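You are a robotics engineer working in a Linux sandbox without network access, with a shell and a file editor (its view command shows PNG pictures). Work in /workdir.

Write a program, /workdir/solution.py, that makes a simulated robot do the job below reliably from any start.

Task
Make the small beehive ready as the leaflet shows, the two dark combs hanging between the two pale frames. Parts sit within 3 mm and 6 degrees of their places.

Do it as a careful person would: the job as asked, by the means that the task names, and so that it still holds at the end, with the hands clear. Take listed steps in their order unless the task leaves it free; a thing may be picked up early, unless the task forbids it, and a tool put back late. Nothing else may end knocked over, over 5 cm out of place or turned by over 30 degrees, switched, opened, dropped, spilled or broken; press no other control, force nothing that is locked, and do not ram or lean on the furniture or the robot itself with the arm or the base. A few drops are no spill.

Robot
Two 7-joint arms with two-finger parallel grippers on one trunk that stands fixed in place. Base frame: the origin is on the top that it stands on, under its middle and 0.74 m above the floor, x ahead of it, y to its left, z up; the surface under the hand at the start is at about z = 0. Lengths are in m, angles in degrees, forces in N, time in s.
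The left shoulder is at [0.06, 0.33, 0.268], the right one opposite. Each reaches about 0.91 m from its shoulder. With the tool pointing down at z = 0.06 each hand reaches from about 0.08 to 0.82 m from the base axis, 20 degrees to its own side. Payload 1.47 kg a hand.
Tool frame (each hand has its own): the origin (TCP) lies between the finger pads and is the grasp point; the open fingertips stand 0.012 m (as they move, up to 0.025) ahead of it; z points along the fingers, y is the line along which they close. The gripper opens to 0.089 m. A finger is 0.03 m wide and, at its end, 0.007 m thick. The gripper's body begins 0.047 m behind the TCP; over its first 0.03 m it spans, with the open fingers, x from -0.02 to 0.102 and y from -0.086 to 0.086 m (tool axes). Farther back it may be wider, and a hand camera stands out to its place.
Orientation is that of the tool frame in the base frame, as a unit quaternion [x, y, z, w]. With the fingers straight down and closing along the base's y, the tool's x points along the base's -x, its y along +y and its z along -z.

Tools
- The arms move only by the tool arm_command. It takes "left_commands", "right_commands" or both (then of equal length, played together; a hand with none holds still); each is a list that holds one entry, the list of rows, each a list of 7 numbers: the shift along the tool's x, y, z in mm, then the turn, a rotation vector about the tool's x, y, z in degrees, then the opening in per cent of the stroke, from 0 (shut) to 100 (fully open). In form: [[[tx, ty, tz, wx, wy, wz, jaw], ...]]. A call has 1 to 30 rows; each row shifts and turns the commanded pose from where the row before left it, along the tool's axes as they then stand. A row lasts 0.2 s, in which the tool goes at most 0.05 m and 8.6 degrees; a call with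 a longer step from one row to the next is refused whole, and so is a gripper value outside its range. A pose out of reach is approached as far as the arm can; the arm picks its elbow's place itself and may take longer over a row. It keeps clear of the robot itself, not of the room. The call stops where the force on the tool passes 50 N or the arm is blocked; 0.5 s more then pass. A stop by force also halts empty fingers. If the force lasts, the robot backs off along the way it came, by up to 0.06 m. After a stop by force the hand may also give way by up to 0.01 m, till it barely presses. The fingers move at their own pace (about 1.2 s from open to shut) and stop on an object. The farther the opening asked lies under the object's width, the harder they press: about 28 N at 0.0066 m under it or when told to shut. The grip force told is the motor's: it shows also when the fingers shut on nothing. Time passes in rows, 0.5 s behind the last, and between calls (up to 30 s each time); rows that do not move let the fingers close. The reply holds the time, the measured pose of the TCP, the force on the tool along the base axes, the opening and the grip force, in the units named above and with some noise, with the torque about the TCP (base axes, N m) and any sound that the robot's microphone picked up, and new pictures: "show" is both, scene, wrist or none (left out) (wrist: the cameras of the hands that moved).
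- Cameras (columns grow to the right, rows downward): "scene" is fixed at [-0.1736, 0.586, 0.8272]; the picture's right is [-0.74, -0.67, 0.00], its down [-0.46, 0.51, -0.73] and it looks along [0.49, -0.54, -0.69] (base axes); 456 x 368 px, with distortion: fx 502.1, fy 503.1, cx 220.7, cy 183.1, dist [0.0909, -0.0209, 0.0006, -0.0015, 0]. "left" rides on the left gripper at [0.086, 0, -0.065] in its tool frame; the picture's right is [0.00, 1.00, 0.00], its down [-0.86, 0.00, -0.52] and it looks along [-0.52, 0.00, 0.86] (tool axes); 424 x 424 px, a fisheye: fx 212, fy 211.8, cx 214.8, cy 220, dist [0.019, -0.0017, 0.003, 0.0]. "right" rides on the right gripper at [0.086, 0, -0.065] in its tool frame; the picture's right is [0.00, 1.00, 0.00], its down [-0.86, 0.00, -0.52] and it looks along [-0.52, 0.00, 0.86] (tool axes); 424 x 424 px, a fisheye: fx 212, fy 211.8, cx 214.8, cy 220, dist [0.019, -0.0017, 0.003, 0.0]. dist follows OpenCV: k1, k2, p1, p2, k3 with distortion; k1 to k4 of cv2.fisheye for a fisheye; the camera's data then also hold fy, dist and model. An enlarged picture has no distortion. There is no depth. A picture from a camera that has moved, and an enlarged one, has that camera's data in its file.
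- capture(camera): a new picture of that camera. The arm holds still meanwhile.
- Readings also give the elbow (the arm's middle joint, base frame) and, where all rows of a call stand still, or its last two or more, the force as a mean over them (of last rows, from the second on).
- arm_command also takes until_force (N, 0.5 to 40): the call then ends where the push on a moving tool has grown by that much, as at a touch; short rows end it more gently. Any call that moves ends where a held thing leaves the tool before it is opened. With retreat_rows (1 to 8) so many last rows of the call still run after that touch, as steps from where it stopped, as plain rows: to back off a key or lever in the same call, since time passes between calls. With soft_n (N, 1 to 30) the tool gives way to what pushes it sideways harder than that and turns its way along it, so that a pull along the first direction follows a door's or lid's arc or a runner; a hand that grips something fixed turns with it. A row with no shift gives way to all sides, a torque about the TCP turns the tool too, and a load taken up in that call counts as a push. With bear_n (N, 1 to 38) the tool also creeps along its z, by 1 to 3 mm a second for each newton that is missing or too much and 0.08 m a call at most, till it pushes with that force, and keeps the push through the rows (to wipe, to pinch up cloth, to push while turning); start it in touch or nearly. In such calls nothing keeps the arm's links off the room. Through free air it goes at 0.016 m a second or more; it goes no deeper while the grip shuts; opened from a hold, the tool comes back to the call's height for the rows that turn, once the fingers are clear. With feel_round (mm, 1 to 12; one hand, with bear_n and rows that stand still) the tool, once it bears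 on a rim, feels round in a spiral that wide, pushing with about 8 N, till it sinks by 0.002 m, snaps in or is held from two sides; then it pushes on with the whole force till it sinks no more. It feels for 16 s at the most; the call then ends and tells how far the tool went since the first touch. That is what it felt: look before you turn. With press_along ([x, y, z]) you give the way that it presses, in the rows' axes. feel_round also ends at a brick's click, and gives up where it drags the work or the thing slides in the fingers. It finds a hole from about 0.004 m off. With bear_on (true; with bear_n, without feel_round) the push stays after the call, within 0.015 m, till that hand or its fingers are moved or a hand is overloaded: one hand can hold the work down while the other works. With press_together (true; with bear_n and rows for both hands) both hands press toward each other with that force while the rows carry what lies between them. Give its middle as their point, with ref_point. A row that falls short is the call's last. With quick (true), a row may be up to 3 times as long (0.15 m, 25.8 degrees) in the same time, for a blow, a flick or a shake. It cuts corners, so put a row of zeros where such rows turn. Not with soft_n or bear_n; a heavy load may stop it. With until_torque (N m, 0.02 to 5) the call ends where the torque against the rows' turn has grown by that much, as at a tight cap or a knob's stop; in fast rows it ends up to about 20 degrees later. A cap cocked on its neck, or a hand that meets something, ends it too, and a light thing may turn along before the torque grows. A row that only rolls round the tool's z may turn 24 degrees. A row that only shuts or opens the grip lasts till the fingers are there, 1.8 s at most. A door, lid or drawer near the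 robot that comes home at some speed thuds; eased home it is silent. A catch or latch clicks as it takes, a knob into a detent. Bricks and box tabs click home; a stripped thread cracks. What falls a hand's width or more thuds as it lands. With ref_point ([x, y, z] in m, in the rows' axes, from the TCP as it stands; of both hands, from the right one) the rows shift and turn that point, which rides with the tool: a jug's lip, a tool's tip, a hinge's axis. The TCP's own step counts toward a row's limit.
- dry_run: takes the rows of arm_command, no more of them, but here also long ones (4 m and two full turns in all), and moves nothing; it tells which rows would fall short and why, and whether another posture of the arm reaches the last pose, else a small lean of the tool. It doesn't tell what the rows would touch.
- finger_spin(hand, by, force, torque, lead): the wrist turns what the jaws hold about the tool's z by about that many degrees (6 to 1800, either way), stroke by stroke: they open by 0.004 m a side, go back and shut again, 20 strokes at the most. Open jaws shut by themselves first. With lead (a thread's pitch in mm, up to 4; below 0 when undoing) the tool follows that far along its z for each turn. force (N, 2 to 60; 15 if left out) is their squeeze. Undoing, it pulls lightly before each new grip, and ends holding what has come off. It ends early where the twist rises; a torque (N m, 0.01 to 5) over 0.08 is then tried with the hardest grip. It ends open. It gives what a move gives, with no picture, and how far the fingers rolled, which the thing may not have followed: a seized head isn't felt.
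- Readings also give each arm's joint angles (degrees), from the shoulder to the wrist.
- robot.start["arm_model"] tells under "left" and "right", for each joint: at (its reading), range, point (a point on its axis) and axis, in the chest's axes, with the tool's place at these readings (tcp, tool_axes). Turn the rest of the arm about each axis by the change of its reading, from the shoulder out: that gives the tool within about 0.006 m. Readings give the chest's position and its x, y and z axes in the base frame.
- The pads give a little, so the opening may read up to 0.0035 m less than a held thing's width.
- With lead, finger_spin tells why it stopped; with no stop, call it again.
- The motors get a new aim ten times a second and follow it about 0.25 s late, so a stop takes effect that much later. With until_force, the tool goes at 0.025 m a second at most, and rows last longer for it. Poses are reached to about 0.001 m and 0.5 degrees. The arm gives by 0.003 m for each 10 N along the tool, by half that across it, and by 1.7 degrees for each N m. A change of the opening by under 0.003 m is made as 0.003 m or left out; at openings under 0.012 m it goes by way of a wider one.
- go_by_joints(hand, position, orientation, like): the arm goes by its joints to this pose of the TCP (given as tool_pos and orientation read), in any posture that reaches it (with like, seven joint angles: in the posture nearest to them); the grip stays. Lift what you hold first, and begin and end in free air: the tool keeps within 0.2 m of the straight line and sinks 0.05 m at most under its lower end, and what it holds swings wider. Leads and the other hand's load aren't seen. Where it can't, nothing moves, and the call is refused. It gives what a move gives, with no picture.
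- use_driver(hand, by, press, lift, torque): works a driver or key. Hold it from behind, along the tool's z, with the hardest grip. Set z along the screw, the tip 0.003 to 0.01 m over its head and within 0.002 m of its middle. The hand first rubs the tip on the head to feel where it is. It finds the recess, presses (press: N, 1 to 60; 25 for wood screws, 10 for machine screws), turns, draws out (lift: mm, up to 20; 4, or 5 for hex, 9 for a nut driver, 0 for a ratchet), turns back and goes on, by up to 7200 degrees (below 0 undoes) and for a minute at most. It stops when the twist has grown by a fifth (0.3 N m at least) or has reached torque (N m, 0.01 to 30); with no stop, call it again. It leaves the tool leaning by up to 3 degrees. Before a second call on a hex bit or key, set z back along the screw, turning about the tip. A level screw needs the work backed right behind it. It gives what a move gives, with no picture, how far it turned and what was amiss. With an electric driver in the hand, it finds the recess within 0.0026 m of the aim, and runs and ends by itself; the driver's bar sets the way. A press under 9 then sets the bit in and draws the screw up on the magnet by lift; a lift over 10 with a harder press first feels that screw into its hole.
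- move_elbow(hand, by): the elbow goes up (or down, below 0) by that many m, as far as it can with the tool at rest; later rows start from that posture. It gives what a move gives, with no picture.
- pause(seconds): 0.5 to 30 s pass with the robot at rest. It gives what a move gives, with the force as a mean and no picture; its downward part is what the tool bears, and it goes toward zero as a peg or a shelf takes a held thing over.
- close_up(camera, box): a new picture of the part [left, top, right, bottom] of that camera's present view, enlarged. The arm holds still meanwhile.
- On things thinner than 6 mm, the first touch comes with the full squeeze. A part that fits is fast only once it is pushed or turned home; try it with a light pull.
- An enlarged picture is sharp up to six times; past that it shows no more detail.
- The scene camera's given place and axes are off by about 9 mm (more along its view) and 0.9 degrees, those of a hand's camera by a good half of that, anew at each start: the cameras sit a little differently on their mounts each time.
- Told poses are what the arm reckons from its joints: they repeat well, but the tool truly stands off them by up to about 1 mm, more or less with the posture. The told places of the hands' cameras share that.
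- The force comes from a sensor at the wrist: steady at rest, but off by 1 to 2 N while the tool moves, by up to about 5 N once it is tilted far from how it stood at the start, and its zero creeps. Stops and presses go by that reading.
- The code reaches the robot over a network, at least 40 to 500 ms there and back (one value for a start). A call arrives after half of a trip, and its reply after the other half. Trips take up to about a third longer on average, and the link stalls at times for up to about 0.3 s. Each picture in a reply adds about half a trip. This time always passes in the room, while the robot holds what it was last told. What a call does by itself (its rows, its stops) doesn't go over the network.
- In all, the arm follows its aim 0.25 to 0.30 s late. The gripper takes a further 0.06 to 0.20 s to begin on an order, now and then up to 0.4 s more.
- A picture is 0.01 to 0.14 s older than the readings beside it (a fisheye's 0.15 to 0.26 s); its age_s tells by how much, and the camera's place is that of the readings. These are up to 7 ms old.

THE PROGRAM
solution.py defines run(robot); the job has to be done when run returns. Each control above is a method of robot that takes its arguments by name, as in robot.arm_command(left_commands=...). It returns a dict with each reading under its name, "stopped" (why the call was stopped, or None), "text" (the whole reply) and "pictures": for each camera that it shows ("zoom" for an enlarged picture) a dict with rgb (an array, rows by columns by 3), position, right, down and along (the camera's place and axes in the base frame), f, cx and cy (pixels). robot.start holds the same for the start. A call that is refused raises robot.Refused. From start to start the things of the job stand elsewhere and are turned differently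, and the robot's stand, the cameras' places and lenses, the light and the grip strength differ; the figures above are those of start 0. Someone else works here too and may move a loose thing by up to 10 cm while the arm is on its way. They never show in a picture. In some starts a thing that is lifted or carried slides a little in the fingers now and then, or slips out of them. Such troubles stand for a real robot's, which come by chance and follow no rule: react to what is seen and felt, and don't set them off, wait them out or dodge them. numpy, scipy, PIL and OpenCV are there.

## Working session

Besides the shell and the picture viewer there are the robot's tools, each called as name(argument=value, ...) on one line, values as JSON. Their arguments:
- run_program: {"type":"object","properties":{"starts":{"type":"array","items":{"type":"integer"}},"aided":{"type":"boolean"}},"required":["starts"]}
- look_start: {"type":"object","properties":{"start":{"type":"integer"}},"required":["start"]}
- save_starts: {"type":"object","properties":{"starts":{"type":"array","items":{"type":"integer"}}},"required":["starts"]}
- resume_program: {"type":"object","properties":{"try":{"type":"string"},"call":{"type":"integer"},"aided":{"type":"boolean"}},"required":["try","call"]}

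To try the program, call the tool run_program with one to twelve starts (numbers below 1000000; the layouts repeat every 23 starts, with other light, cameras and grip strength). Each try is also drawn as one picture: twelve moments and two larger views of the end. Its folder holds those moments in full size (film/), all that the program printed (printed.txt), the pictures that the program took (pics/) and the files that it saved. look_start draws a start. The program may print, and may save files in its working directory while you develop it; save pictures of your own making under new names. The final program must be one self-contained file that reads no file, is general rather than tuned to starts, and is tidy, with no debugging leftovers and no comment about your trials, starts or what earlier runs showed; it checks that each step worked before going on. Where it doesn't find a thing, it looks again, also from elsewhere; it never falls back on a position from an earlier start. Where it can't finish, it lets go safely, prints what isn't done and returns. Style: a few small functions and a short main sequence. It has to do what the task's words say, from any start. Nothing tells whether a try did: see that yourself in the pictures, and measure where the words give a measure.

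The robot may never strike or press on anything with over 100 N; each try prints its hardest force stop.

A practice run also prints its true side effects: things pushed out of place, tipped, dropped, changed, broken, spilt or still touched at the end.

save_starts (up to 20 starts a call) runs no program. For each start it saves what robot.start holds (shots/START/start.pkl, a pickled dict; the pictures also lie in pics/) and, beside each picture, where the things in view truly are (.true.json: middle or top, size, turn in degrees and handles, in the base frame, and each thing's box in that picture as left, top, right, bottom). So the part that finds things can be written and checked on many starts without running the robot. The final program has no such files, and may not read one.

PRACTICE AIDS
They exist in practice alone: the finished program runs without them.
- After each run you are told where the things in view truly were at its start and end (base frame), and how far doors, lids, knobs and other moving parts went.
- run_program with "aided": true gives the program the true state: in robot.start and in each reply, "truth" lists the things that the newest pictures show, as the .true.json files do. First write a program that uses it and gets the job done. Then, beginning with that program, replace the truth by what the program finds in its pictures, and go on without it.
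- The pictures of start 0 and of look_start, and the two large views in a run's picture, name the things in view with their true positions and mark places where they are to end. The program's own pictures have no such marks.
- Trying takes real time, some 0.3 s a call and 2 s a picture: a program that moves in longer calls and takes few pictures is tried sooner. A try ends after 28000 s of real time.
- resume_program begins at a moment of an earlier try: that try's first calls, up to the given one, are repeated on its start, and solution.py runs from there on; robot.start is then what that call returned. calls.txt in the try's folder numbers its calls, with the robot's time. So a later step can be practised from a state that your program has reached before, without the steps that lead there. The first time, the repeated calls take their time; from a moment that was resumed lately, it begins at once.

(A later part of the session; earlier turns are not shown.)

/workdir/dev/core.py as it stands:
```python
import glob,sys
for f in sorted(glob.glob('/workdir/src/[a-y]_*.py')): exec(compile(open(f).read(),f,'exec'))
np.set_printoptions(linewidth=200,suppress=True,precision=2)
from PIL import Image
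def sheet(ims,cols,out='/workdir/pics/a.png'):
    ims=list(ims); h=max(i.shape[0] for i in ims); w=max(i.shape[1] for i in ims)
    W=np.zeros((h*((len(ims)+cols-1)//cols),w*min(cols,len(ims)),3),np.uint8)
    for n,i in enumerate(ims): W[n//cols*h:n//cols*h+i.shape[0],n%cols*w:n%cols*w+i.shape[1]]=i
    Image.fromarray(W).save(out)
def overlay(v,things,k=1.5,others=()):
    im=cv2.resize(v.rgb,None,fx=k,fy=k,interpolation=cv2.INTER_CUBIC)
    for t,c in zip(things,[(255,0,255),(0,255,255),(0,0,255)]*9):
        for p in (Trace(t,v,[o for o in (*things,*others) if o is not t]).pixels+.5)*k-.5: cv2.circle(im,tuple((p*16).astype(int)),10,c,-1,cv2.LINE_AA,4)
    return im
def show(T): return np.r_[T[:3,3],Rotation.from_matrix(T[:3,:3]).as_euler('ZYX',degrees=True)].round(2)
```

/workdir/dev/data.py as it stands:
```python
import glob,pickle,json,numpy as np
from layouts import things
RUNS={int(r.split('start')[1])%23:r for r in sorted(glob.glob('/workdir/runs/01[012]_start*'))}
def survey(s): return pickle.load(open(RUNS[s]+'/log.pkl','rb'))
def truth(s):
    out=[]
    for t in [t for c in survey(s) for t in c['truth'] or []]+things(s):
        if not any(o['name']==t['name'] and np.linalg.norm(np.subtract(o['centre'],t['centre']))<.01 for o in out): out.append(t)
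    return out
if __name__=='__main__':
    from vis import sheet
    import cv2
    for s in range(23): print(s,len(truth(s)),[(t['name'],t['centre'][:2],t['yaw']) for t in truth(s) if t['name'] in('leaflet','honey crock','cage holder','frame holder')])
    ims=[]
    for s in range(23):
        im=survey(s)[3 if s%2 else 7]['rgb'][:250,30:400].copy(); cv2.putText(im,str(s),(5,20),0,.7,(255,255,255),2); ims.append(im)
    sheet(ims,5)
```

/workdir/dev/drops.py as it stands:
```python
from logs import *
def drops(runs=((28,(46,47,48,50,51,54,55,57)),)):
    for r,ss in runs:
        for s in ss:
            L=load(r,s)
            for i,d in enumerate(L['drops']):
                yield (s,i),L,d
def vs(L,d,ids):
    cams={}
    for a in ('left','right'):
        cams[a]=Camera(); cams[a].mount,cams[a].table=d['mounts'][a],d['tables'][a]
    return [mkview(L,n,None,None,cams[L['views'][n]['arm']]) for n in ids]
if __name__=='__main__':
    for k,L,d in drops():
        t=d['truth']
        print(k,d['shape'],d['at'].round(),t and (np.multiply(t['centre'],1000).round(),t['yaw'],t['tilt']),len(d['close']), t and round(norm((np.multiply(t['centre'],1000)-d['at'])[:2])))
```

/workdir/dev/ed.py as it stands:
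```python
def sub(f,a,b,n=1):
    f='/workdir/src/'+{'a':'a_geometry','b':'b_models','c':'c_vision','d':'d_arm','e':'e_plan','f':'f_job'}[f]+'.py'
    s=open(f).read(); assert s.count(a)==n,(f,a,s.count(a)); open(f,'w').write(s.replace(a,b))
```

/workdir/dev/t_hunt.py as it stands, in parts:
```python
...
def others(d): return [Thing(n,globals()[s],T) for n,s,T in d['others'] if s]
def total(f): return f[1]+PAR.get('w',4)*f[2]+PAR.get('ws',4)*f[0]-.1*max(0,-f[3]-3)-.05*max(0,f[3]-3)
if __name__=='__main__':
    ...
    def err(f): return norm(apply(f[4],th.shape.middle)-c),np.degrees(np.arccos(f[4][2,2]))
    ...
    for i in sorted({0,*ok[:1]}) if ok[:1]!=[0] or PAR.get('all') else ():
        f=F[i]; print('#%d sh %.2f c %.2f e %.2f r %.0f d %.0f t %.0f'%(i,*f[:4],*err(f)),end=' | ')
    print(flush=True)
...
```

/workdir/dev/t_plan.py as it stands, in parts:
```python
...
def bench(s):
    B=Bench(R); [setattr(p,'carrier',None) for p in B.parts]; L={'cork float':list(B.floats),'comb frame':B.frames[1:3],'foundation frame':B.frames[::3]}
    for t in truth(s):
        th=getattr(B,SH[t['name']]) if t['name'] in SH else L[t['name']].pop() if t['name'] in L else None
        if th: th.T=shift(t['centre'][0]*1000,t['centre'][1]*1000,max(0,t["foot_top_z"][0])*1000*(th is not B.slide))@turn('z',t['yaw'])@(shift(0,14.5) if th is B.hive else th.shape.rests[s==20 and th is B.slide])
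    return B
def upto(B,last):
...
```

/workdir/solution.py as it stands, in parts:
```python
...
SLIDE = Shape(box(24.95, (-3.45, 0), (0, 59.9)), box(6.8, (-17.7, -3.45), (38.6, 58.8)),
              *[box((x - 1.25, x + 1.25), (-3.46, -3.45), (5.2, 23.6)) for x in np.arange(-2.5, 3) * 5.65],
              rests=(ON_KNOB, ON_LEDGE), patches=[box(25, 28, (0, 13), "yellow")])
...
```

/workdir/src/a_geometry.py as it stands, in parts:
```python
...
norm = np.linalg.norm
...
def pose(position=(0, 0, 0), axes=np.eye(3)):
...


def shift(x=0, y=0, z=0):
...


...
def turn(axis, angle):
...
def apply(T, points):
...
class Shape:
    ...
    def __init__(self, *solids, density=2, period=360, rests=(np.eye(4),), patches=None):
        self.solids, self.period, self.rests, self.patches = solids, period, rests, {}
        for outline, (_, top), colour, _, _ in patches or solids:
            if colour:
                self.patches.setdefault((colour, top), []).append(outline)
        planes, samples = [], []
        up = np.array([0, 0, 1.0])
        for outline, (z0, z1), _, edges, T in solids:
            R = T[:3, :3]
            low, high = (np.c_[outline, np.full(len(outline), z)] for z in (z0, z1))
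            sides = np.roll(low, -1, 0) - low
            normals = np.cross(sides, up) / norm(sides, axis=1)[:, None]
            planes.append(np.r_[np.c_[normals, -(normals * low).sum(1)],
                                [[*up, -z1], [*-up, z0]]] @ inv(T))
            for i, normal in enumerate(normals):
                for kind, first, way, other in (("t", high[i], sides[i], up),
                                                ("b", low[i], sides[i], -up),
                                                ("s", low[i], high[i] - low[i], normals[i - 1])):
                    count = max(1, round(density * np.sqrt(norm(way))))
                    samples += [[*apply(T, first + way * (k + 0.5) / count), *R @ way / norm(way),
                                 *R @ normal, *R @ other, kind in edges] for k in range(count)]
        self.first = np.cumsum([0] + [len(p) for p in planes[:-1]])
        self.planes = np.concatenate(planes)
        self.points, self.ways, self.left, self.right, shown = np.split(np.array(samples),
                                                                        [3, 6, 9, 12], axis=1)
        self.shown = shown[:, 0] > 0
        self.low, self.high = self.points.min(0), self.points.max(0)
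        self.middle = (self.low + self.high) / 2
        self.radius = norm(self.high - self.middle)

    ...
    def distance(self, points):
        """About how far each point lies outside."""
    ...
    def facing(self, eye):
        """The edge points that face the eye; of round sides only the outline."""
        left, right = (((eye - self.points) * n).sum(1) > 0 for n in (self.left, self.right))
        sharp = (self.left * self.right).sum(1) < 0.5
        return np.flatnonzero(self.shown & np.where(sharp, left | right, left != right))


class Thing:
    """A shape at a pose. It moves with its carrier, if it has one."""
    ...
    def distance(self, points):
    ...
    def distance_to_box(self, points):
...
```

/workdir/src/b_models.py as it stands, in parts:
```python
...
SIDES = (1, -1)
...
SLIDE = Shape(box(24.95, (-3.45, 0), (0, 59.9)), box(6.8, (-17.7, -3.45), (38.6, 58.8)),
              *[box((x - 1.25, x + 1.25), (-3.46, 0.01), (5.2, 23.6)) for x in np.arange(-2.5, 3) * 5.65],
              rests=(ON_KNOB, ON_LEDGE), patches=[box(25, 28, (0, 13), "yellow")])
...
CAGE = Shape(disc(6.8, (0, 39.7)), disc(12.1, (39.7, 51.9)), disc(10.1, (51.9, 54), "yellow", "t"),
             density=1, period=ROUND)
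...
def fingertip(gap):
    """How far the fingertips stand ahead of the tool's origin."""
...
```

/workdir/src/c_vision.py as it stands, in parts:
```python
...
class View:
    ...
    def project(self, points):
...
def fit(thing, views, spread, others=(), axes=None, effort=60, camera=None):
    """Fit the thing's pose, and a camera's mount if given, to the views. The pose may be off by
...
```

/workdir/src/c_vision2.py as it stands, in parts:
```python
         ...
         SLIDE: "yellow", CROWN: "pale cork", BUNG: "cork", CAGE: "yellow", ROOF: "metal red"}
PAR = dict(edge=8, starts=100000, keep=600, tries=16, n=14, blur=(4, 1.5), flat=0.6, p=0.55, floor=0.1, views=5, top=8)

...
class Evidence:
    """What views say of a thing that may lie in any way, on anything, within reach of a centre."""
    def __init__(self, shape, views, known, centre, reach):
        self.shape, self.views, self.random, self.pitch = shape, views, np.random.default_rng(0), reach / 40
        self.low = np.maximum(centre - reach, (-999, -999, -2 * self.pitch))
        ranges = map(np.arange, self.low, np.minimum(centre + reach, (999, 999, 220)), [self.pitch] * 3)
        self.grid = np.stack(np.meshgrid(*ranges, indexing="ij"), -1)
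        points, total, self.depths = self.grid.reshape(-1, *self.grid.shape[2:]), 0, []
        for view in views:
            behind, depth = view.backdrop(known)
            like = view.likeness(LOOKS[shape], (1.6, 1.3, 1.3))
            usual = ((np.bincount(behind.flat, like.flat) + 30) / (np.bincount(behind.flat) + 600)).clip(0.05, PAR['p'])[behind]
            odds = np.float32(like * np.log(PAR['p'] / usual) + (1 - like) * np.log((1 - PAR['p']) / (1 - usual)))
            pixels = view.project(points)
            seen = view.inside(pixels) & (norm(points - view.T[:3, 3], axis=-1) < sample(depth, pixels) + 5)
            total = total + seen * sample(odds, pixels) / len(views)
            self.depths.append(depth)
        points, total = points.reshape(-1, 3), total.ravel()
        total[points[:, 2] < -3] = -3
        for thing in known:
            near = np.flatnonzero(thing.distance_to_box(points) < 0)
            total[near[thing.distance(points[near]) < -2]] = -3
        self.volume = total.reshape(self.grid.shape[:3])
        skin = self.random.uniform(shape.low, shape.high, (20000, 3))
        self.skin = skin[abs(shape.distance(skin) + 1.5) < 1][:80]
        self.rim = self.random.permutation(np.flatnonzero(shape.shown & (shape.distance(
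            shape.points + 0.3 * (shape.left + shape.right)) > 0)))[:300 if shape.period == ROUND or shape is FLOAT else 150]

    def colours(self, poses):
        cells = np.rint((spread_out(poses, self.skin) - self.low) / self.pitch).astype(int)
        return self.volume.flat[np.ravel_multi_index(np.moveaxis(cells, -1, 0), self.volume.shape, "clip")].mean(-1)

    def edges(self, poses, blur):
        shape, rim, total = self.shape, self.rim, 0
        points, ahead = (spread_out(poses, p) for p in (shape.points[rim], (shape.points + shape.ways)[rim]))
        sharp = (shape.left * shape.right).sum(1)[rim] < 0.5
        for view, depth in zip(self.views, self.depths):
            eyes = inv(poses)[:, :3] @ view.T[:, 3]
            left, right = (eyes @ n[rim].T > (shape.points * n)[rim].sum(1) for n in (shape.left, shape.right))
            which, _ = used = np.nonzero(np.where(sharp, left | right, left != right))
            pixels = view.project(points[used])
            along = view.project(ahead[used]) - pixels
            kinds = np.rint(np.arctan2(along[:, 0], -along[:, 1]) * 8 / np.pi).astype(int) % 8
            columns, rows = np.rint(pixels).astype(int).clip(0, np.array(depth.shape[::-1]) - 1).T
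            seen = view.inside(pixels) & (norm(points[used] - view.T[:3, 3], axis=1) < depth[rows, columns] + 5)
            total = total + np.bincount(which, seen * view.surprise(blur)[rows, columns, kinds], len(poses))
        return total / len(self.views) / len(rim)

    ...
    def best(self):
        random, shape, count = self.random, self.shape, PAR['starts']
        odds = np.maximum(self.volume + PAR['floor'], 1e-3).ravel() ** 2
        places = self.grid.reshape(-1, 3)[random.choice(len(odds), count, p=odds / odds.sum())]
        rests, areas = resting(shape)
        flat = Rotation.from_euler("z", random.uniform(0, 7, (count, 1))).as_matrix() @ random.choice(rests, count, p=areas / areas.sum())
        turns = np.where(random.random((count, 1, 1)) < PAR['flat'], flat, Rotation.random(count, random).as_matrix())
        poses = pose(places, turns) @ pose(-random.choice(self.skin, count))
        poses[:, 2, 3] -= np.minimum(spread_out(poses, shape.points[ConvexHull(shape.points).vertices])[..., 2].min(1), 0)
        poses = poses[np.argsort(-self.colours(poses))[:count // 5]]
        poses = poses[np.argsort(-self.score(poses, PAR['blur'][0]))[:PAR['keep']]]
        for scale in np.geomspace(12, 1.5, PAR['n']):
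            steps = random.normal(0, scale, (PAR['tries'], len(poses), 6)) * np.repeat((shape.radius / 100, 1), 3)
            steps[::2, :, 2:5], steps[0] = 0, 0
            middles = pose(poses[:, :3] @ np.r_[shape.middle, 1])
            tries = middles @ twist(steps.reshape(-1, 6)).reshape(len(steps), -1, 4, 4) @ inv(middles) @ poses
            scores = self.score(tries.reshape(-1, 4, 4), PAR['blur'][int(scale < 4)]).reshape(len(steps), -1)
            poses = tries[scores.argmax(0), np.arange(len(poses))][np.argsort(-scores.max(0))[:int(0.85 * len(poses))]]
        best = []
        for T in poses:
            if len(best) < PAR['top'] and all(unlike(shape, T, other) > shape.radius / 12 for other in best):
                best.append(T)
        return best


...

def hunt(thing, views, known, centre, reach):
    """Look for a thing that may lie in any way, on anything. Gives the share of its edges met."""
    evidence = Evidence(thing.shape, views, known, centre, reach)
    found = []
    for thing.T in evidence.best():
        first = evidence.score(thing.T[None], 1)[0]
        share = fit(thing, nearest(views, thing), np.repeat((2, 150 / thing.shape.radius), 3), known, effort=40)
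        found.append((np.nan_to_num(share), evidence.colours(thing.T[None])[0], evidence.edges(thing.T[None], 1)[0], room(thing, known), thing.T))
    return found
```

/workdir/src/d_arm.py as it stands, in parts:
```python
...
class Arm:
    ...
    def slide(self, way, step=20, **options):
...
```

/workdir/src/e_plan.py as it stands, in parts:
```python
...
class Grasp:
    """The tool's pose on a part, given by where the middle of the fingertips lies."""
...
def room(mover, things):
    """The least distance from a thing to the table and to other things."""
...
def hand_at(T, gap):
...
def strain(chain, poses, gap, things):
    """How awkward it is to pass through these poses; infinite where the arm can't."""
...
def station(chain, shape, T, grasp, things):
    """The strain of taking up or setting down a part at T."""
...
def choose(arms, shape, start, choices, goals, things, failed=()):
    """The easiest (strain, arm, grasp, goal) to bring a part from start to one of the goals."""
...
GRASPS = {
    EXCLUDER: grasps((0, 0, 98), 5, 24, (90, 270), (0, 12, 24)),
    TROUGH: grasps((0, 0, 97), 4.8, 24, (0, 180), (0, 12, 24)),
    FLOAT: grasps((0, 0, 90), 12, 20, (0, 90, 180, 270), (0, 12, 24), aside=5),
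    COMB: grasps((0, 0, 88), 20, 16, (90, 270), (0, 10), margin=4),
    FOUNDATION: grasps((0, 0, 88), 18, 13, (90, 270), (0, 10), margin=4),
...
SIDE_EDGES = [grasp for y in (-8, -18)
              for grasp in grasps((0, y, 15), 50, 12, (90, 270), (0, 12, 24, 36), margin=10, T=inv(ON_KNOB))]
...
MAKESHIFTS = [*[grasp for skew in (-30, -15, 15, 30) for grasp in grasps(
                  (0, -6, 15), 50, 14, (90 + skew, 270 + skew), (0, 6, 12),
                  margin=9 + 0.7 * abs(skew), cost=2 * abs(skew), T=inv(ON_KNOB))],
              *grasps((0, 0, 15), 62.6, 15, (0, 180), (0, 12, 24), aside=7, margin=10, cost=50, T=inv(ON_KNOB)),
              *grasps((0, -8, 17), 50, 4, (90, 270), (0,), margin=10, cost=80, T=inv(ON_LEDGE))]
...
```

```bash
cat /tmp/h0.txt /tmp/h1.txt | sort | cut -c1-130; cd /workdir/dev; export OMP_NUM_THREADS=1; cat > t_h2.py <<'EOF'
from t_hunt import *
ims=[]
for k,L,d in drops():
    if k in [(51,3),(57,3),(55,0)]:
        t=d['truth']; c=np.multiply(t['centre'],1000); V=vs(L,d,d['close']); th=Thing('',globals()[d['shape']]); O=others(d)
        E=Evidence(th.shape,V,O,c+[10,-8,5],th.shape.radius+40)
        T=turn('z',t['yaw'])@turn('x',t['tilt']); th.T=shift(*c)@T@shift(*-th.shape.middle)
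        if th.shape is CAGE: th.T=E.best()[0]
        print(k,E.colours(th.T[None]),E.edges(th.T[None],1.5),E.edges(th.T[None],4),fit(th,V,(2,2,2,4,4,4),O),E.colours(th.T[None]),E.edges(th.T[None],1.5),show(th.T))
        for v in V:
            im=overlay(v,[th],4,O); p=(v.project(c[None])[0]*4).astype(int); ims.append(im[max(0,p[1]-200):p[1]+200,max(0,p[0]-200):p[0]+200])
sheet(ims,3)
EOF
python3 t_h2.py
```

```text
BAD 47 5 EXCLU 0 21s | #0 sh 0.56 c 0.08 e 0.10 r 6 d 304 t 75 | 
BAD 47 6 COMB 0 22s | #0 sh 0.47 c -0.09 e 0.12 r -1 d 32 t 179 | #2 sh 0.47 c 0.16 e 0.09 r -5 d 12 t 172 | 
BAD 51 3 SLIDE 71 21s | #0 sh 0.46 c 0.83 e 0.13 r -2 d 33 t 13 | 
BAD 54 5 EXCLU 5 22s | #0 sh 0.35 c 0.11 e 0.20 r 3 d 330 t 90 | 
BAD 54 7 FOUND 0 23s | #0 sh 0.47 c 0.59 e 0.14 r -3 d 50 t 75 | 
BAD 57 6 EXCLU 0 29s | #0 sh 0.36 c 0.04 e 0.25 r -3 d 280 t 91 | 
ok  46 0 CROWN 34 22s | #0 sh 0.73 c 1.02 e 0.40 r 0 d 2 t 35 | 
ok  47 0 CAGE 0 24s | #0 sh 0.66 c 1.09 e 0.18 r -1 d 2 t 3 | 
ok  47 1 BUNG 180 26s | #0 sh 0.71 c 0.98 e 0.28 r -1 d 1 t 176 | 
ok  47 2 SLIDE 90 21s | #0 sh 0.48 c 0.68 e 0.10 r 7 d 23 t 41 | 
ok  47 3 FLOAT 0 20s | #0 sh 0.78 c 1.34 e 0.19 r -1 d 1 t 0 | 
ok  47 4 TROUG 0 22s | #0 sh 0.79 c 0.07 e 0.27 r 1 d 1 t 0 | 
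ok  47 7 FOUND 89 20s | #0 sh 0.78 c 0.27 e 0.16 r -1 d 0 t 89 | 
ok  48 0 CROWN 173 19s | #0 sh 0.80 c 0.99 e 0.23 r -0 d 1 t 172 | 
ok  50 0 CROWN 0 20s | #0 sh 0.81 c 0.78 e 0.35 r -1 d 2 t 0 | 
ok  51 0 ROOF 0 18s | #0 sh 0.72 c 0.66 e 0.31 r -2 d 1 t 1 | 
ok  51 1 CAGE 82 21s | #0 sh 0.59 c 0.96 e 0.10 r -6 d 2 t 69 | 
ok  51 2 BUNG 180 24s | #0 sh 0.71 c 1.29 e 0.23 r -3 d 1 t 173 | 
ok  51 4 FLOAT 0 20s | #0 sh 0.74 c 1.15 e 0.17 r 0 d 1 t 0 | 
ok  51 5 TROUG 90 22s | #0 sh 0.64 c 0.16 e 0.17 r -1 d 1 t 90 | 
ok  51 6 EXCLU 90 21s | #0 sh 0.73 c 0.29 e 0.27 r -1 d 2 t 90 | 
ok  54 0 CAGE 82 22s | #0 sh 0.62 c 0.92 e 0.10 r 0 d 2 t 85 | 
ok  54 1 BUNG 180 25s | #0 sh 0.74 c 0.36 e 0.27 r -3 d 1 t 172 | 
ok  54 2 SLIDE 90 22s | #0 sh 0.69 c 1.87 e 0.19 r -0 d 1 t 89 | 
ok  54 3 FLOAT 100 19s | #0 sh 0.72 c 1.32 e 0.12 r -2 d 2 t 99 | 
ok  54 4 TROUG 0 21s | #0 sh 0.62 c 0.11 e 0.29 r 1 d 2 t 2 | 
ok  54 6 COMB 0 21s | #0 sh 0.69 c 0.25 e 0.18 r -3 d 4 t 4 | 
ok  55 0 CAGE 72 22s | #0 sh 0.69 c 0.28 e 0.07 r -4 d 20 t 109 | 
ok  55 1 BUNG 0 25s | #0 sh 0.74 c 1.68 e 0.28 r -1 d 1 t 3 | 
ok  55 2 SLIDE 90 22s | #0 sh 0.45 c 1.64 e 0.15 r -1 d 2 t 91 | 
ok  55 3 FLOAT 0 19s | #0 sh 0.80 c 1.33 e 0.15 r -1 d 1 t 1 | 
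ok  55 4 TROUG 90 19s | #0 sh 0.76 c 0.18 e 0.28 r -1 d 3 t 90 | 
ok  55 5 EXCLU 90 20s | #0 sh 0.73 c 0.32 e 0.37 r -2 d 1 t 89 | 
ok  55 6 COMB 0 20s | #0 sh 0.65 c 0.32 e 0.13 r 1 d 3 t 1 | 
ok  55 7 FOUND 0 20s | #0 sh 0.77 c 0.52 e 0.15 r -0 d 1 t 1 | 
ok  57 0 ROOF 2 16s | #0 sh 0.71 c 0.59 e 0.25 r -2 d 2 t 1 | 
ok  57 1 CAGE 82 19s | #0 sh 0.71 c 1.43 e 0.13 r 0 d 2 t 83 | 
ok  57 2 BUNG 0 34s | #0 sh 0.78 c 1.69 e 0.28 r -1 d 2 t 3 | 
ok  57 3 SLIDE 71 29s | #0 sh 0.42 c 1.95 e 0.05 r -2 d 3 t 70 | 
ok  57 4 FLOAT 100 27s | #0 sh 0.78 c 1.08 e 0.12 r -1 d 2 t 101 | 
ok  57 5 TROUG 0 34s | #0 sh 0.74 c 0.10 e 0.20 r -1 d 2 t 1 | 
ok  57 7 COMB 0 28s | #0 sh 0.49 c 0.28 e 0.07 r -4 d 13 t 165 | 
ok  57 8 FOUND 89 22s | #0 sh 0.66 c 0.98 e 0.21 r -2 d 1 t 89 | 
(51, 3) [1.38] [0.07] [0.05] 0.39509378386670746 [1.38] [0.07] [557.21 154.64   1.04 -87.17  -0.09  70.67]
(55, 0) [1.39] [0.12] [0.14] 0.5000996249812328 [1.19] [0.12] [ 144.63 -597.33    3.34 -121.19  -44.38  -15.78]
(57, 3) [2.13] [0.01] [-0.06] 0.40929441251831655 [2.13] [0.04] [386.84 634.52   3.17 -12.73  -1.56  70.69]
```

View /workdir/pics/a.png

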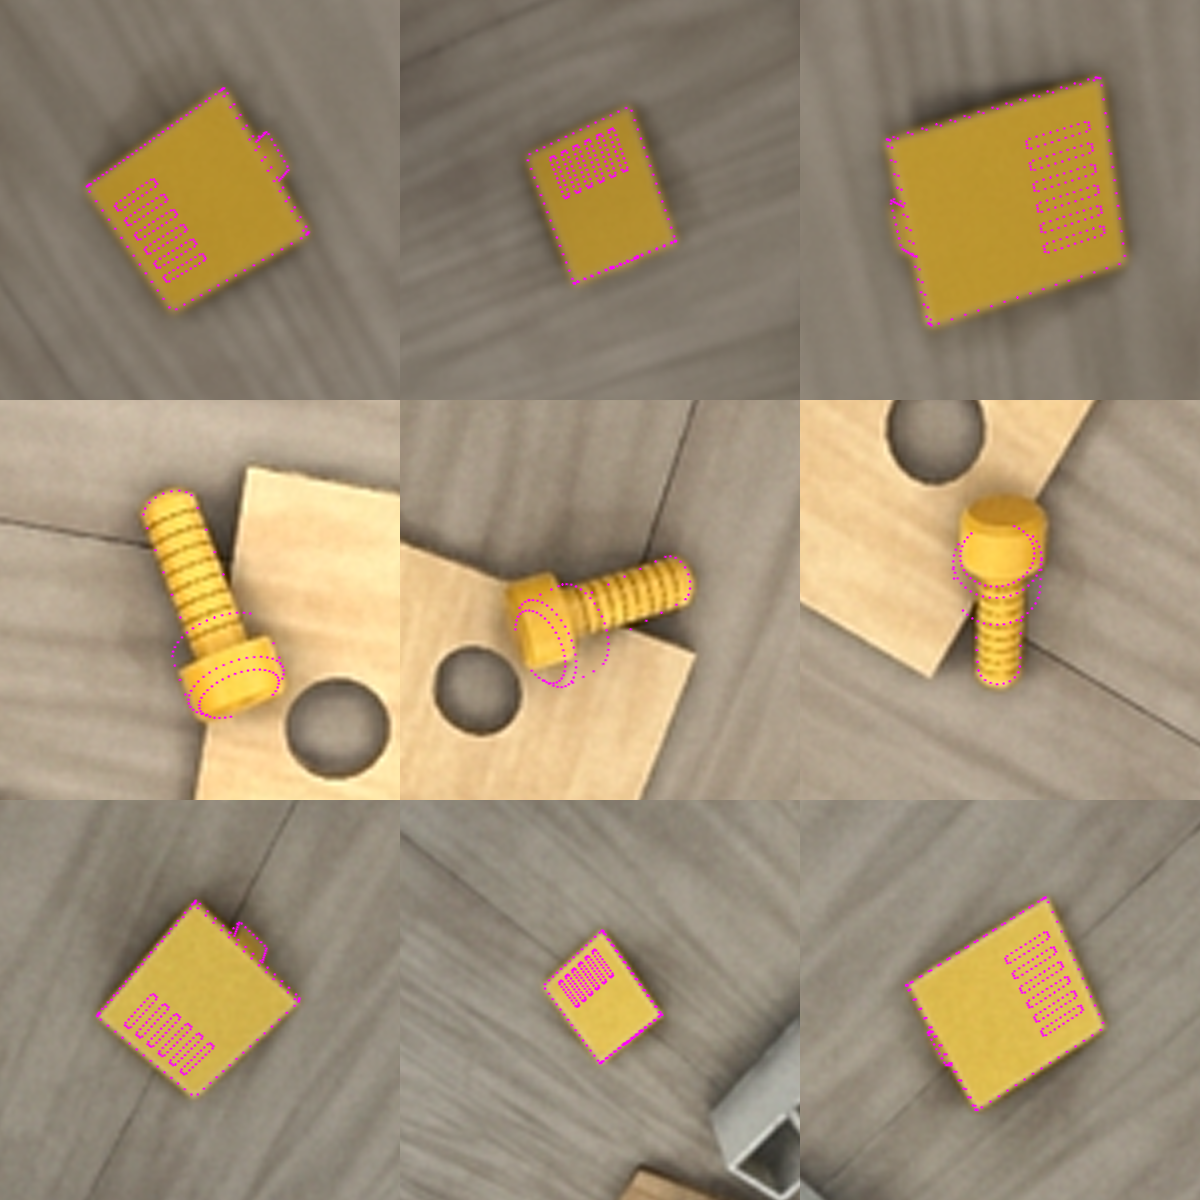

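```bash
cd /workdir/dev; cat > /tmp/e.py <<'EOF'
from ed import sub
sub('b','(-3.46, 0.01), (5.2, 23.6))','(-3.46, -3.45), (5.2, 23.6))')
sub('a','''*R @ normal, *R @ other, kind in edges] for k in range(count)]''','''*R @ normal, *R @ other, (kind in edges) * norm(way) / count] for k in range(count)]''')
sub('a','''        self.points, self.ways, self.left, self.right, shown = np.split(np.array(samples),
                                                                        [3, 6, 9, 12], axis=1)
        self.shown = shown[:, 0] > 0
''','''        self.points, self.ways, self.left, self.right, shown = np.hsplit(np.array(samples), [3, 6, 9, 12])
        self.shown = shown[:, 0]    # the length of visible edge that each point stands for
''')
sub('a','np.flatnonzero(self.shown & np.where(','np.flatnonzero(self.shown * np.where(')
EOF
PYTHONPATH=. python3 /tmp/e.py
python3 - <<'EOF'
f='/workdir/src/c_vision2.py'; s=open(f).read()
a=s.index("        self.rim = "); b=s.index("    def colours")
s=s[:a]+"""        lengths = shape.shown * (np.minimum(*[shape.distance(shape.points + n) for n in (shape.left, shape.right)]) > 0.3)
        self.rim = np.searchsorted(np.cumsum(lengths), self.random.uniform(0, lengths.sum(), PAR['rim']))

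"""+s[b:]
s=s.replace("flat=0.6,","flat=0.6, rim=250,")
s=s.replace("""        shape, rim, total = self.shape, self.rim, 0
""","""        shape, rim, total, count = self.shape, self.rim, 0, 0
""")
s=s.replace("""        return total / len(self.views) / len(rim)""","""            count += len(which) / len(poses)
        return total / self.count""").replace("    def edges(self","    def edges(self").replace("        self.rim = ","        self.count = 0\n        self.rim = ")
s=s.replace("            count += len(which) / len(poses)\n","").replace("shape, rim, total, count = self.shape, self.rim, 0, 0","shape, rim, total = self.shape, self.rim, 0")
s=s.replace("        self.count = 0\n","").replace("PAR['rim']))\n","PAR['rim']))\n        self.count = len(views) * 1.5 * np.isin(self.rim, shape.facing(np.array([500, 400, 600]))).sum()\n")
open(f,'w').write(s)
EOF
./two t_hunt.py all=1 | cut -c1-130
```

```text
BAD 47 1 BUNG 180 9s | #0 sh 0.60 c 1.83 e 0.43 r -6 d 2 t 28 | 
BAD 54 1 BUNG 180 9s | #0 sh 0.63 c 0.20 e 0.46 r -3 d 1 t 20 | 
BAD 55 0 CAGE 72 7s | #0 sh 0.53 c 1.03 e 0.30 r -4 d 10 t 45 | 
BAD 55 7 FOUND 0 8s | #0 sh 0.83 c 0.44 e 0.14 r -1 d 6 t 6 | 
ok  46 0 CROWN 34 13s | #0 sh 0.85 c 0.72 e 0.28 r -0 d 1 t 34 | 
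ok  47 3 FLOAT 0 6s | #0 sh 0.74 c 1.53 e 0.37 r 0 d 0 t 0 | 
ok  47 4 TROUG 0 12s | #0 sh 0.86 c 0.00 e 0.39 r 1 d 1 t 0 | 
ok  47 5 EXCLU 0 11s | #0 sh 0.73 c 0.37 e 0.21 r -2 d 2 t 2 | 
ok  47 6 COMB 0 13s | #0 sh 0.69 c 0.25 e 0.20 r 2 d 2 t 1 | 
ok  47 7 FOUND 89 11s | #0 sh 0.76 c 0.15 e 0.30 r -3 d 2 t 88 | 
ok  48 0 CROWN 173 11s | #0 sh 0.95 c 0.69 e 0.23 r 1 d 1 t 173 | 
ok  50 0 CROWN 0 14s | #0 sh 0.89 c 0.46 e 0.32 r -0 d 1 t 0 | 
ok  51 0 ROOF 0 9s | #0 sh 0.77 c 0.70 e 0.25 r -2 d 1 t 1 | 
ok  51 1 CAGE 82 7s | #0 sh 0.59 c 1.13 e 0.34 r -2 d 1 t 82 | 
ok  51 3 SLIDE 71 12s | #0 sh 0.77 c 1.38 e 0.32 r -3 d 3 t 71 | 
ok  51 5 TROUG 90 11s | #0 sh 0.67 c 0.13 e 0.34 r 1 d 2 t 90 | 
ok  51 6 EXCLU 90 13s | #0 sh 0.77 c 0.09 e 0.27 r -1 d 1 t 89 | 
ok  54 2 SLIDE 90 11s | #0 sh 0.83 c 1.29 e 0.36 r -1 d 2 t 92 | 
ok  54 3 FLOAT 100 7s | #0 sh 0.70 c 1.72 e 0.32 r 1 d 1 t 100 | 
ok  54 4 TROUG 0 12s | #0 sh 0.78 c 0.08 e 0.34 r -0 d 1 t 0 | 
ok  54 5 EXCLU 5 11s | #0 sh 0.74 c 0.16 e 0.32 r -1 d 1 t 5 | 
ok  54 6 COMB 0 13s | #0 sh 0.64 c 0.23 e 0.18 r -0 d 4 t 6 | 
ok  54 7 FOUND 0 13s | #0 sh 0.67 c 0.38 e 0.19 r -1 d 1 t 2 | 
ok  55 1 BUNG 0 9s | #0 sh 0.59 c 2.14 e 0.38 r -0 d 1 t 6 | 
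ok  55 2 SLIDE 90 12s | #0 sh 0.77 c 1.61 e 0.35 r -2 d 1 t 93 | 
ok  55 3 FLOAT 0 6s | #0 sh 0.71 c 1.39 e 0.35 r 0 d 1 t 0 | 
ok  55 4 TROUG 90 11s | #0 sh 0.75 c 0.20 e 0.33 r 1 d 1 t 90 | 
ok  55 5 EXCLU 90 10s | #0 sh 0.79 c 0.25 e 0.33 r -1 d 1 t 90 | 
ok  55 6 COMB 0 12s | #0 sh 0.70 c 0.21 e 0.18 r 1 d 2 t 0 | 
ok  57 0 ROOF 2 9s | #0 sh 0.81 c 0.61 e 0.26 r -1 d 1 t 1 | 
ok  57 1 CAGE 82 6s | #0 sh 0.66 c 1.50 e 0.40 r -2 d 2 t 85 | 
ok  57 2 BUNG 0 9s | #0 sh 0.61 c 1.84 e 0.34 r 2 d 3 t 1 | 
ok  57 3 SLIDE 71 12s | #0 sh 0.79 c 2.14 e 0.35 r -2 d 2 t 71 | 
ok  57 4 FLOAT 100 7s | #0 sh 0.74 c 1.74 e 0.29 r -1 d 2 t 101 | 
ok  57 5 TROUG 0 12s | #0 sh 0.81 c 0.15 e 0.26 r 0 d 1 t 0 | 
ok  57 6 EXCLU 0 12s | #0 sh 0.75 c 0.03 e 0.29 r -1 d 2 t 0 | 
ok  57 7 COMB 0 12s | #0 sh 0.68 c 0.38 e 0.15 r 1 d 2 t 0 | 
```

```bash
cd /workdir/dev; python3 - <<'EOF'
f='/workdir/src/c_vision2.py'; s=open(f).read()
s=s.replace("shape.radius / 12 for","PAR['apart'] for").replace("top=8","top=20, apart=4")
s=s.replace("room(thing, known), thing.T))","room(thing, known), thing.T, footing(thing, known)))")
s=s.replace("def hunt(",'''def footing(thing, known):
    """How far a thing's middle lies inside the points that it may rest on."""
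    points = thing.points
    near = [other for other in known if other.distance_to_box(points).min() < 4]
    feet = np.concatenate([points[points[:, 2] < 4], *[a.points[b.distance(a.points) < 4] for other in near
                                                       for a, b in permutations((thing, other))]])
    return ((feet - thing.middle) @ [np.cos(np.arange(19) / 3), np.sin(np.arange(19) / 3), np.zeros(19)]).max(0, initial=-20).min()


def hunt(''')
open(f,'w').write(s)
f='t_hunt.py'; s=open(f).read()
s=s.replace("-.05*max(0,f[3]-3)","+.06*min(0,f[5])").replace("d %.0f t %.0f'%(i,*f[:4],*err(f))","d %.0f t %.0f foot %.0f'%(i,*f[:4],*err(f),f[5])")
open(f,'w').write(s)
EOF
./two t_hunt.py all=1 | awk '/^ok/{printf "%s ",$2"_"$3":"$(NF-1); next}{print}'
```

```text
BAD 47 1 BUNG 180 9s | #0 sh 0.60 c 1.78 e 0.41 r -4 d 2 t 9 foot 13 | 
BAD 55 0 CAGE 72 7s | #0 sh 0.53 c 1.03 e 0.30 r -4 d 10 t 45 foot 11 | 
BAD 55 7 FOUND 0 9s | #0 sh 0.83 c 0.44 e 0.14 r -1 d 6 t 6 foot 13 | 
46_0:65 47_3:19 47_4:23 47_5:7 47_6:12 47_7:44 48_0:29 50_0:31 51_0:85 51_1:8 51_3:18 51_5:24 51_6:38 54_1:18 54_2:25 54_3:15 54_4:25 54_5:3 54_6:16 54_7:11 55_1:11 55_2:27 55_3:19 55_4:28 55_5:-20 55_6:14 57_0:89 57_1:10 57_2:12 57_3:16 57_4:16 57_5:27 57_6:7 57_7:13 
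```

```bash
cd /workdir/dev; cat > ../src/e_plan2.py <<'EOF'


PAD = np.array([(x, 0, -z) for x in range(-12, 13, 3) for z in range(2, 27, 3)])


def pinches(part, things, seed):
    """Grasps of any kind that may lift a part from where it lies, the firmest first."""
    random, shape, found = np.random.default_rng(seed), part.shape, []
    solids = [solid for solid in shape.solids if min(*np.ptp(solid[0], axis=0), np.ptp(solid[1])) > 2]
    for outline, heights, *_ in islice(cycle(solids), 12000):
        corners = np.array([(*corner, z) for corner in outline for z in heights])
        side = np.diff(outline, axis=0, append=outline[:1])[random.integers(len(outline))]
        y = np.r_[-side[1], side[0], 0] / norm(side) if random.random() < 0.7 else np.array([0, 0, random.choice(SIDES)])
        width, x = np.ptp(corners @ y), np.cross(y, -part.T[2, :3])
        if width > 70 or norm(x) < 0.5:
            continue
        spot, lean, margin = random.uniform(corners.min(0), corners.max(0)), *map(random.choice, (LEANS, (6, 10)))
        x /= norm(x)
        tips = (pose(spot + y * ((corners.mean(0) - spot) @ y), np.c_[x, y, np.cross(x, y)])
                @ turn("y", lean) @ shift(*random.uniform((-10, 0, 0), (10, 0, 12))))
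        touch = PAD[np.max([shape.distance(apply(tips, PAD + (0, s * (width / 2 - 0.6), 0))) for s in SIDES], axis=0) < 0]
        if len(touch) > 3:
            lever = norm(apply(tips, touch.mean(0)) - shape.skin.mean(0)) / (2 + norm(touch.std(0)))
            cost = 30 + 4 * lever + 200 / len(touch) + abs(lean) / 2 + 60 * (1 - norm(np.cross(y, part.T[2, :3]))) - 2 * margin
            found.append(Grasp(tips, width, cost, margin))
    free = (grasp for grasp in sorted(found, key=lambda grasp: grasp.cost)
            if room(hand_at(part.T @ grasp.T, grasp.gap)[0], [part, *things]) > 0
            and room(hand_at(part.T @ grasp.T, grasp.width + 1)[0], [part, *things]) > -0.7)
    return list(islice(free, 150))


LEANS = (0, 0, 8, -8, 18, -18, 30, -30, 45, -45)


def offers(arms, shape, poses, choices, things, failed=()):
    """The (strain, arm, grasp) with which a part can be had at one of these poses, easiest first."""
    found = [(grasp.cost + 40 * failed.count((arm, grasp))
              + min(station(arm.chain, shape, T, grasp, things) for T in poses), arm, grasp)
             for arm, grasp in product(arms, choices)]
    return sorted((offer for offer in found if offer[0] < np.inf), key=lambda offer: offer[0])


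def meeting(giver, held, taker, grasp, things):
    """The easiest (strain, pose of the part) at which one hand can take it from the other."""
    across = giver.side * (grasp.T - held.T)[:3, 2]
    ahead = np.cross(across, (held.T + grasp.T)[:3, :3] @ (0.05, 0, -1))
    axes = np.array([ahead, across, np.cross(ahead, across)])
    upright = pose(axes=axes / norm(axes, axis=1)[:, None]) @ pose(-(held.T + grasp.T)[:3, 3] / 2)
    best = np.inf, None
    for x, yaw, tilt in product((380, 320), (0, -30, 30), (0, -20, 20)):
        T = shift(x, 0, 280) @ turn("z", yaw) @ turn("x", tilt) @ upright
        cost = 0
        for arm, own, other in ((giver, held, grasp), (taker, grasp, held)):
            if cost < best[0]:
                cost += strain(arm.chain, (T @ own.T, T @ own.T @ shift(z=-80)), own.gap,
                               [*things, *hand_at(T @ other.T, other.width)])
        if cost < best[0]:
            best = cost, T
    return best


def apart(held, grasp):
    """Whether two hands have room on one part."""
    fingers, wrist = hand_at(shift(z=999) @ grasp.T, grasp.gap)
    other = hand_at(shift(z=999) @ held.T, held.gap)
    return room(fingers, other) > 0 and room(wrist, other) > 4


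def choose_handover(givers, takers, things):
    """Of these offers, the easiest (strain, giver, its grasp, taker, its grasp, meeting)."""
    best = np.inf, None, None, None, None, None
    pairs = sorted(((a[0] + b[0], *a[1:], *b[1:]) for a, b in product(givers, takers) if a[1] is not b[1]),
                   key=lambda pair: pair[0])
    for cost, *hands in islice((pair for pair in pairs if apart(pair[2], pair[4])), 40):
        if cost + 15 < best[0]:
            more, T = meeting(*hands, things)
            if cost + more < best[0]:
                best = cost + more, *hands, T
    return best
EOF
cat > /tmp/e.py <<'EOF'
from ed import sub
sub('a','import cycle, permutations','import cycle, islice, permutations')
sub('a','''    def heights(self, points):''','''    @cached_property
    def skin(self):
        """Some points just under the surface."""
        points = np.random.default_rng(0).uniform(self.low, self.high, (20000, 3))
        return points[abs(self.distance(points) + 1.5) < 1][:80]

    def heights(self, points):''')
sub('e','/ -T[2, 2]))','/ max(0.25, -T[2, 2])))')
EOF
PYTHONPATH=. python3 /tmp/e.py; ls ../src; python3 -c "
import glob; print(sorted(glob.glob('/workdir/src/[a-y]_*.py')))"
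cat > t_pl2.py <<'EOF'
from t_plan import *
def plan(B,part,verbose=True):
    t0=time.time(); goals=[shift(z=part.fall)@part.base.T@p for p in part.places]; things=B.others(part)
    c,arm,g,_=choose(B.arms,part.shape,part.T,GRASPS[part.shape],goals,things)
    if arm: return 'direct %.0f %s'%(c,arm.name)
    holds=pinches(part,things,0); n=len(holds); t1=time.time()
    holds=SIDE_EDGES*(part.shape is SLIDE)+holds
    givers=offers(B.arms,part.shape,[part.T],holds,things); takers=offers(B.arms,part.shape,goals,GRASPS[part.shape],things); t2=time.time()
    c,g,h,a,k,T=choose_handover(givers,takers,things)
    s='pinches %d givers %d(%d left) takers %d t %.0f %.0f %.0f '%(n,len(givers),sum(o[1].name=='left' for o in givers),len(takers),t1-t0,t2-t1,time.time()-t2)
    if g: return s+'handover %.0f %s %s w%.0f cost %.0f tips %s angle %.0f'%(c,g.name,'SIDE' if h in SIDE_EDGES else '',h.width,h.cost,apply(h.T,(0,0,fingertip(h.width))).round(),np.degrees(np.arccos(h.T[:3,2]@k.T[:3,2])))
    return s+('RELAY %.0f w%.0f'%(givers[0][0],givers[0][2].width) if givers else 'NONE')
if __name__=='__main__':
  for s in list(range(23))[int(sys.argv[1])::2]:
    B=bench(s); upto(B,B.slide); print('%02d'%s,plan(B,B.slide),flush=True)
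EOF
./two t_pl2.py
```

```text
a_geometry.py
b_models.py
c_vision.py
c_vision2.py
d_arm.py
e_plan.py
e_plan2.py
f_job.py
['/workdir/src/a_geometry.py', '/workdir/src/b_models.py', '/workdir/src/c_vision.py', '/workdir/src/c_vision2.py', '/workdir/src/d_arm.py', '/workdir/src/e_plan.py', '/workdir/src/e_plan2.py', '/workdir/src/f_job.py']
00 pinches 150 givers 175(175 left) takers 14 t 5 3 0 handover 40 left SIDE w50 cost 0 tips [  0. -13.  37.] angle 81
01 pinches 150 givers 82(82 left) takers 10 t 4 2 1 handover 52 left SIDE w50 cost 12 tips [  0. -11.  38.] angle 93
02 pinches 150 givers 250(81 left) takers 16 t 4 3 1 handover 28 right SIDE w50 cost 0 tips [  0. -13.  37.] angle 81
03 pinches 150 givers 338(169 left) takers 10 t 4 3 0 handover 71 right SIDE w50 cost 0 tips [  0. -13.  37.] angle 71
04 pinches 150 givers 99(99 left) takers 5 t 6 3 0 handover 127 left  w50 cost 32 tips [ 0. -5. 29.] angle 89
05 pinches 150 givers 306(169 left) takers 7 t 4 3 0 handover 28 left SIDE w50 cost 0 tips [  0. -13.  37.] angle 81
06 pinches 150 givers 30(30 left) takers 12 t 9 3 1 handover 224 left  w50 cost 33 tips [ 0. -7. 43.] angle 71
07 pinches 15 givers 5(5 left) takers 10 t 14 1 0 RELAY 180 w20
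08 pinches 150 givers 178(178 left) takers 16 t 5 3 1 handover 40 left SIDE w50 cost 0 tips [  0. -13.  37.] angle 81
09 pinches 150 givers 342(169 left) takers 10 t 5 4 1 handover 31 right SIDE w50 cost 0 tips [  0. -13.  37.] angle 81
10 pinches 150 givers 319(178 left) takers 16 t 4 3 1 handover 28 left SIDE w50 cost 0 tips [  0. -13.  37.] angle 81
11 pinches 150 givers 174(174 left) takers 16 t 5 3 0 handover 35 left SIDE w50 cost 0 tips [  0. -13.  37.] angle 81
12 pinches 150 givers 176(176 left) takers 16 t 5 3 1 handover 37 left SIDE w50 cost 0 tips [  0. -13.  37.] angle 81
13 pinches 150 givers 178(178 left) takers 12 t 4 3 1 handover 28 left SIDE w50 cost 0 tips [  0. -13.  37.] angle 81
14 pinches 150 givers 155(155 left) takers 11 t 5 3 1 handover 43 left SIDE w50 cost 0 tips [  0. -13.  37.] angle 81
15 pinches 150 givers 69(69 left) takers 4 t 5 4 0 handover 159 left  w50 cost 32 tips [ 0. -5. 29.] angle 89
16 pinches 150 givers 316(158 left) takers 16 t 7 4 0 handover 37 right SIDE w50 cost 24 tips [ 0. -8. 39.] angle 105
17 pinches 150 givers 28(28 left) takers 2 t 6 5 0 handover 300 left SIDE w50 cost 0 tips [  0. -13.  37.] angle 71
18 pinches 150 givers 348(178 left) takers 10 t 4 4 0 handover 55 right SIDE w50 cost 0 tips [  0. -13.  37.] angle 71
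19 pinches 150 givers 148(148 left) takers 16 t 4 2 1 handover 33 left SIDE w50 cost 0 tips [  0. -13.  37.] angle 91
20 pinches 150 givers 168(103 left) takers 12 t 14 4 0 handover 77 right  w50 cost 26 tips [ 0. -5. 26.] angle 88
21 pinches 150 givers 166(166 left) takers 6 t 5 3 0 RELAY 10 w50
22 pinches 150 givers 0(0 left) takers 5 t 6 5 0 NONE
```

```bash
cd /workdir/dev; python3 - <<'EOF'
f='/workdir/src/e_plan2.py'; s=open(f).read()
s=s.replace("np.random.default_rng(seed), part.shape, []","np.random.default_rng(seed), part.shape, {}")
s=s.replace("            found.append(Grasp(tips, width, cost, margin))","            found.setdefault((*y.round(1), lean), []).append(Grasp(tips, width, cost, margin))")
a=s.index("    free = (grasp"); b=s.index("LEANS = ")
s=s[:a]+'''
    def free(grasp):
        return all(room(hand_at(part.T @ grasp.T, gap)[0], [part, *things]) > least
                   for gap, least in ((grasp.gap, 0), (grasp.width + 1, -0.7)))

    return [grasp for kind in found.values()
            for grasp in islice(filter(free, sorted(kind, key=lambda grasp: grasp.cost)), 4)]


'''+s[b:]
open(f,'w').write(s)
EOF
cat > t_pl3.py <<'EOF'
from t_pl2 import *
for s in [4,6,7,15,17,20,21,22][int(sys.argv[1])::2]:
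    B=bench(s); upto(B,B.slide); print('%02d'%s,plan(B,B.slide),flush=True)
    things=B.others(B.slide)
    for nm,H in (('pinch',pinches(B.slide,things,0)),('side',SIDE_EDGES),('make',MAKESHIFTS)):
        o=offers(B.arms,SLIDE,[B.slide.T],H,things)
        print('%02d'%s,'   ',nm,len(o),*['%.0f %s w%.0f lean %.0f;'%(c,a.name[0],g.width,np.degrees(np.arccos(-(B.slide.T@g.T)[2,2]))) for c,a,g in o[:3]])
EOF
./two t_pl3.py
```

```text
  print('%02d'%s,'   ',nm,len(o),*['%.0f %s w%.0f lean %.0f;'%(c,a.name[0],g.width,np.degrees(np.arccos(-(B.slide.T@g.T)[2,2]))) for c,a,g in o[:3]])
  print('%02d'%s,'   ',nm,len(o),*['%.0f %s w%.0f lean %.0f;'%(c,a.name[0],g.width,np.degrees(np.arccos(-(B.slide.T@g.T)[2,2]))) for c,a,g in o[:3]])
/workdir/dev/t_pl3.py:7: RuntimeWarning: invalid value encountered in arccos
/workdir/dev/t_pl3.py:7: RuntimeWarning: invalid value encountered in arccos
04     make 10 71 l w50 lean 12; 75 l w50 lean 6; 80 l w50 lean 17;
04     pinch 29 39 l w50 lean 18; 40 l w50 lean 18; 43 l w20 lean 19;
04     side 10 43 l w50 lean 12; 46 l w50 lean 24; 46 l w50 lean 24;
04 pinches 57 givers 39(39 left) takers 5 t 10 1 0 handover 127 left  w50 cost 32 tips [ 0. -5. 29.] angle 89
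06     make 3 168 l w50 lean 0; 184 l w50 lean 0; 211 l w50 lean 6;
06     pinch 0
06     side 0
06 pinches 27 givers 0(0 left) takers 12 t 12 1 0 NONE
07     make 3 187 l w63 lean 0; 209 l w63 lean 12; 210 l w63 lean 12;
07     pinch 2 180 l w20 lean 19; 182 l w20 lean 19;
07     side 0
07 pinches 8 givers 2(2 left) takers 10 t 13 0 0 RELAY 180 w20
15     make 15 96 l w50 lean 17; 141 l w50 lean 6; 147 l w50 lean 12;
15     pinch 20 53 l w50 lean 18; 60 l w50 lean 18; 67 l w20 lean 19;
15     side 8 56 l w50 lean 24; 58 l w50 lean 24; 91 l w50 lean 36;
15 pinches 74 givers 28(28 left) takers 4 t 9 2 0 handover 159 left  w50 cost 32 tips [ 0. -5. 29.] angle 89
17     make 10 100 r w50 lean 12; 117 r w50 lean 12; 147 l w50 lean nan;
17     pinch 4 59 l w20 lean 19; 61 l w20 lean 19; 162 l w50 lean 0;
17     side 2 132 l w50 lean 0; 136 l w50 lean 0;
17 pinches 72 givers 6(6 left) takers 2 t 11 2 0 handover 300 left SIDE w50 cost 0 tips [  0. -13.  37.] angle 71
20     make 0
20     pinch 63 53 r w50 lean 0; 53 r w50 lean 0; 55 r w50 lean 0;
20     side 0
20 pinches 82 givers 63(41 left) takers 12 t 13 2 0 handover 77 right  w50 cost 26 tips [ 0. -5. 26.] angle 88
21     make 19 43 l w50 lean 0; 50 l w50 lean 6; 51 l w50 lean 6;
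21     pinch 46 36 l w50 lean 8; 36 l w50 lean 8; 39 l w50 lean 8;
21     side 16 10 l w50 lean 0; 18 l w50 lean 0; 26 l w50 lean 12;
21 pinches 61 givers 62(62 left) takers 6 t 9 1 0 RELAY 10 w50
22     make 1 174 l w50 lean nan;
22     pinch 0
22     side 0
22 pinches 62 givers 0(0 left) takers 5 t 14 2 0 NONE
```

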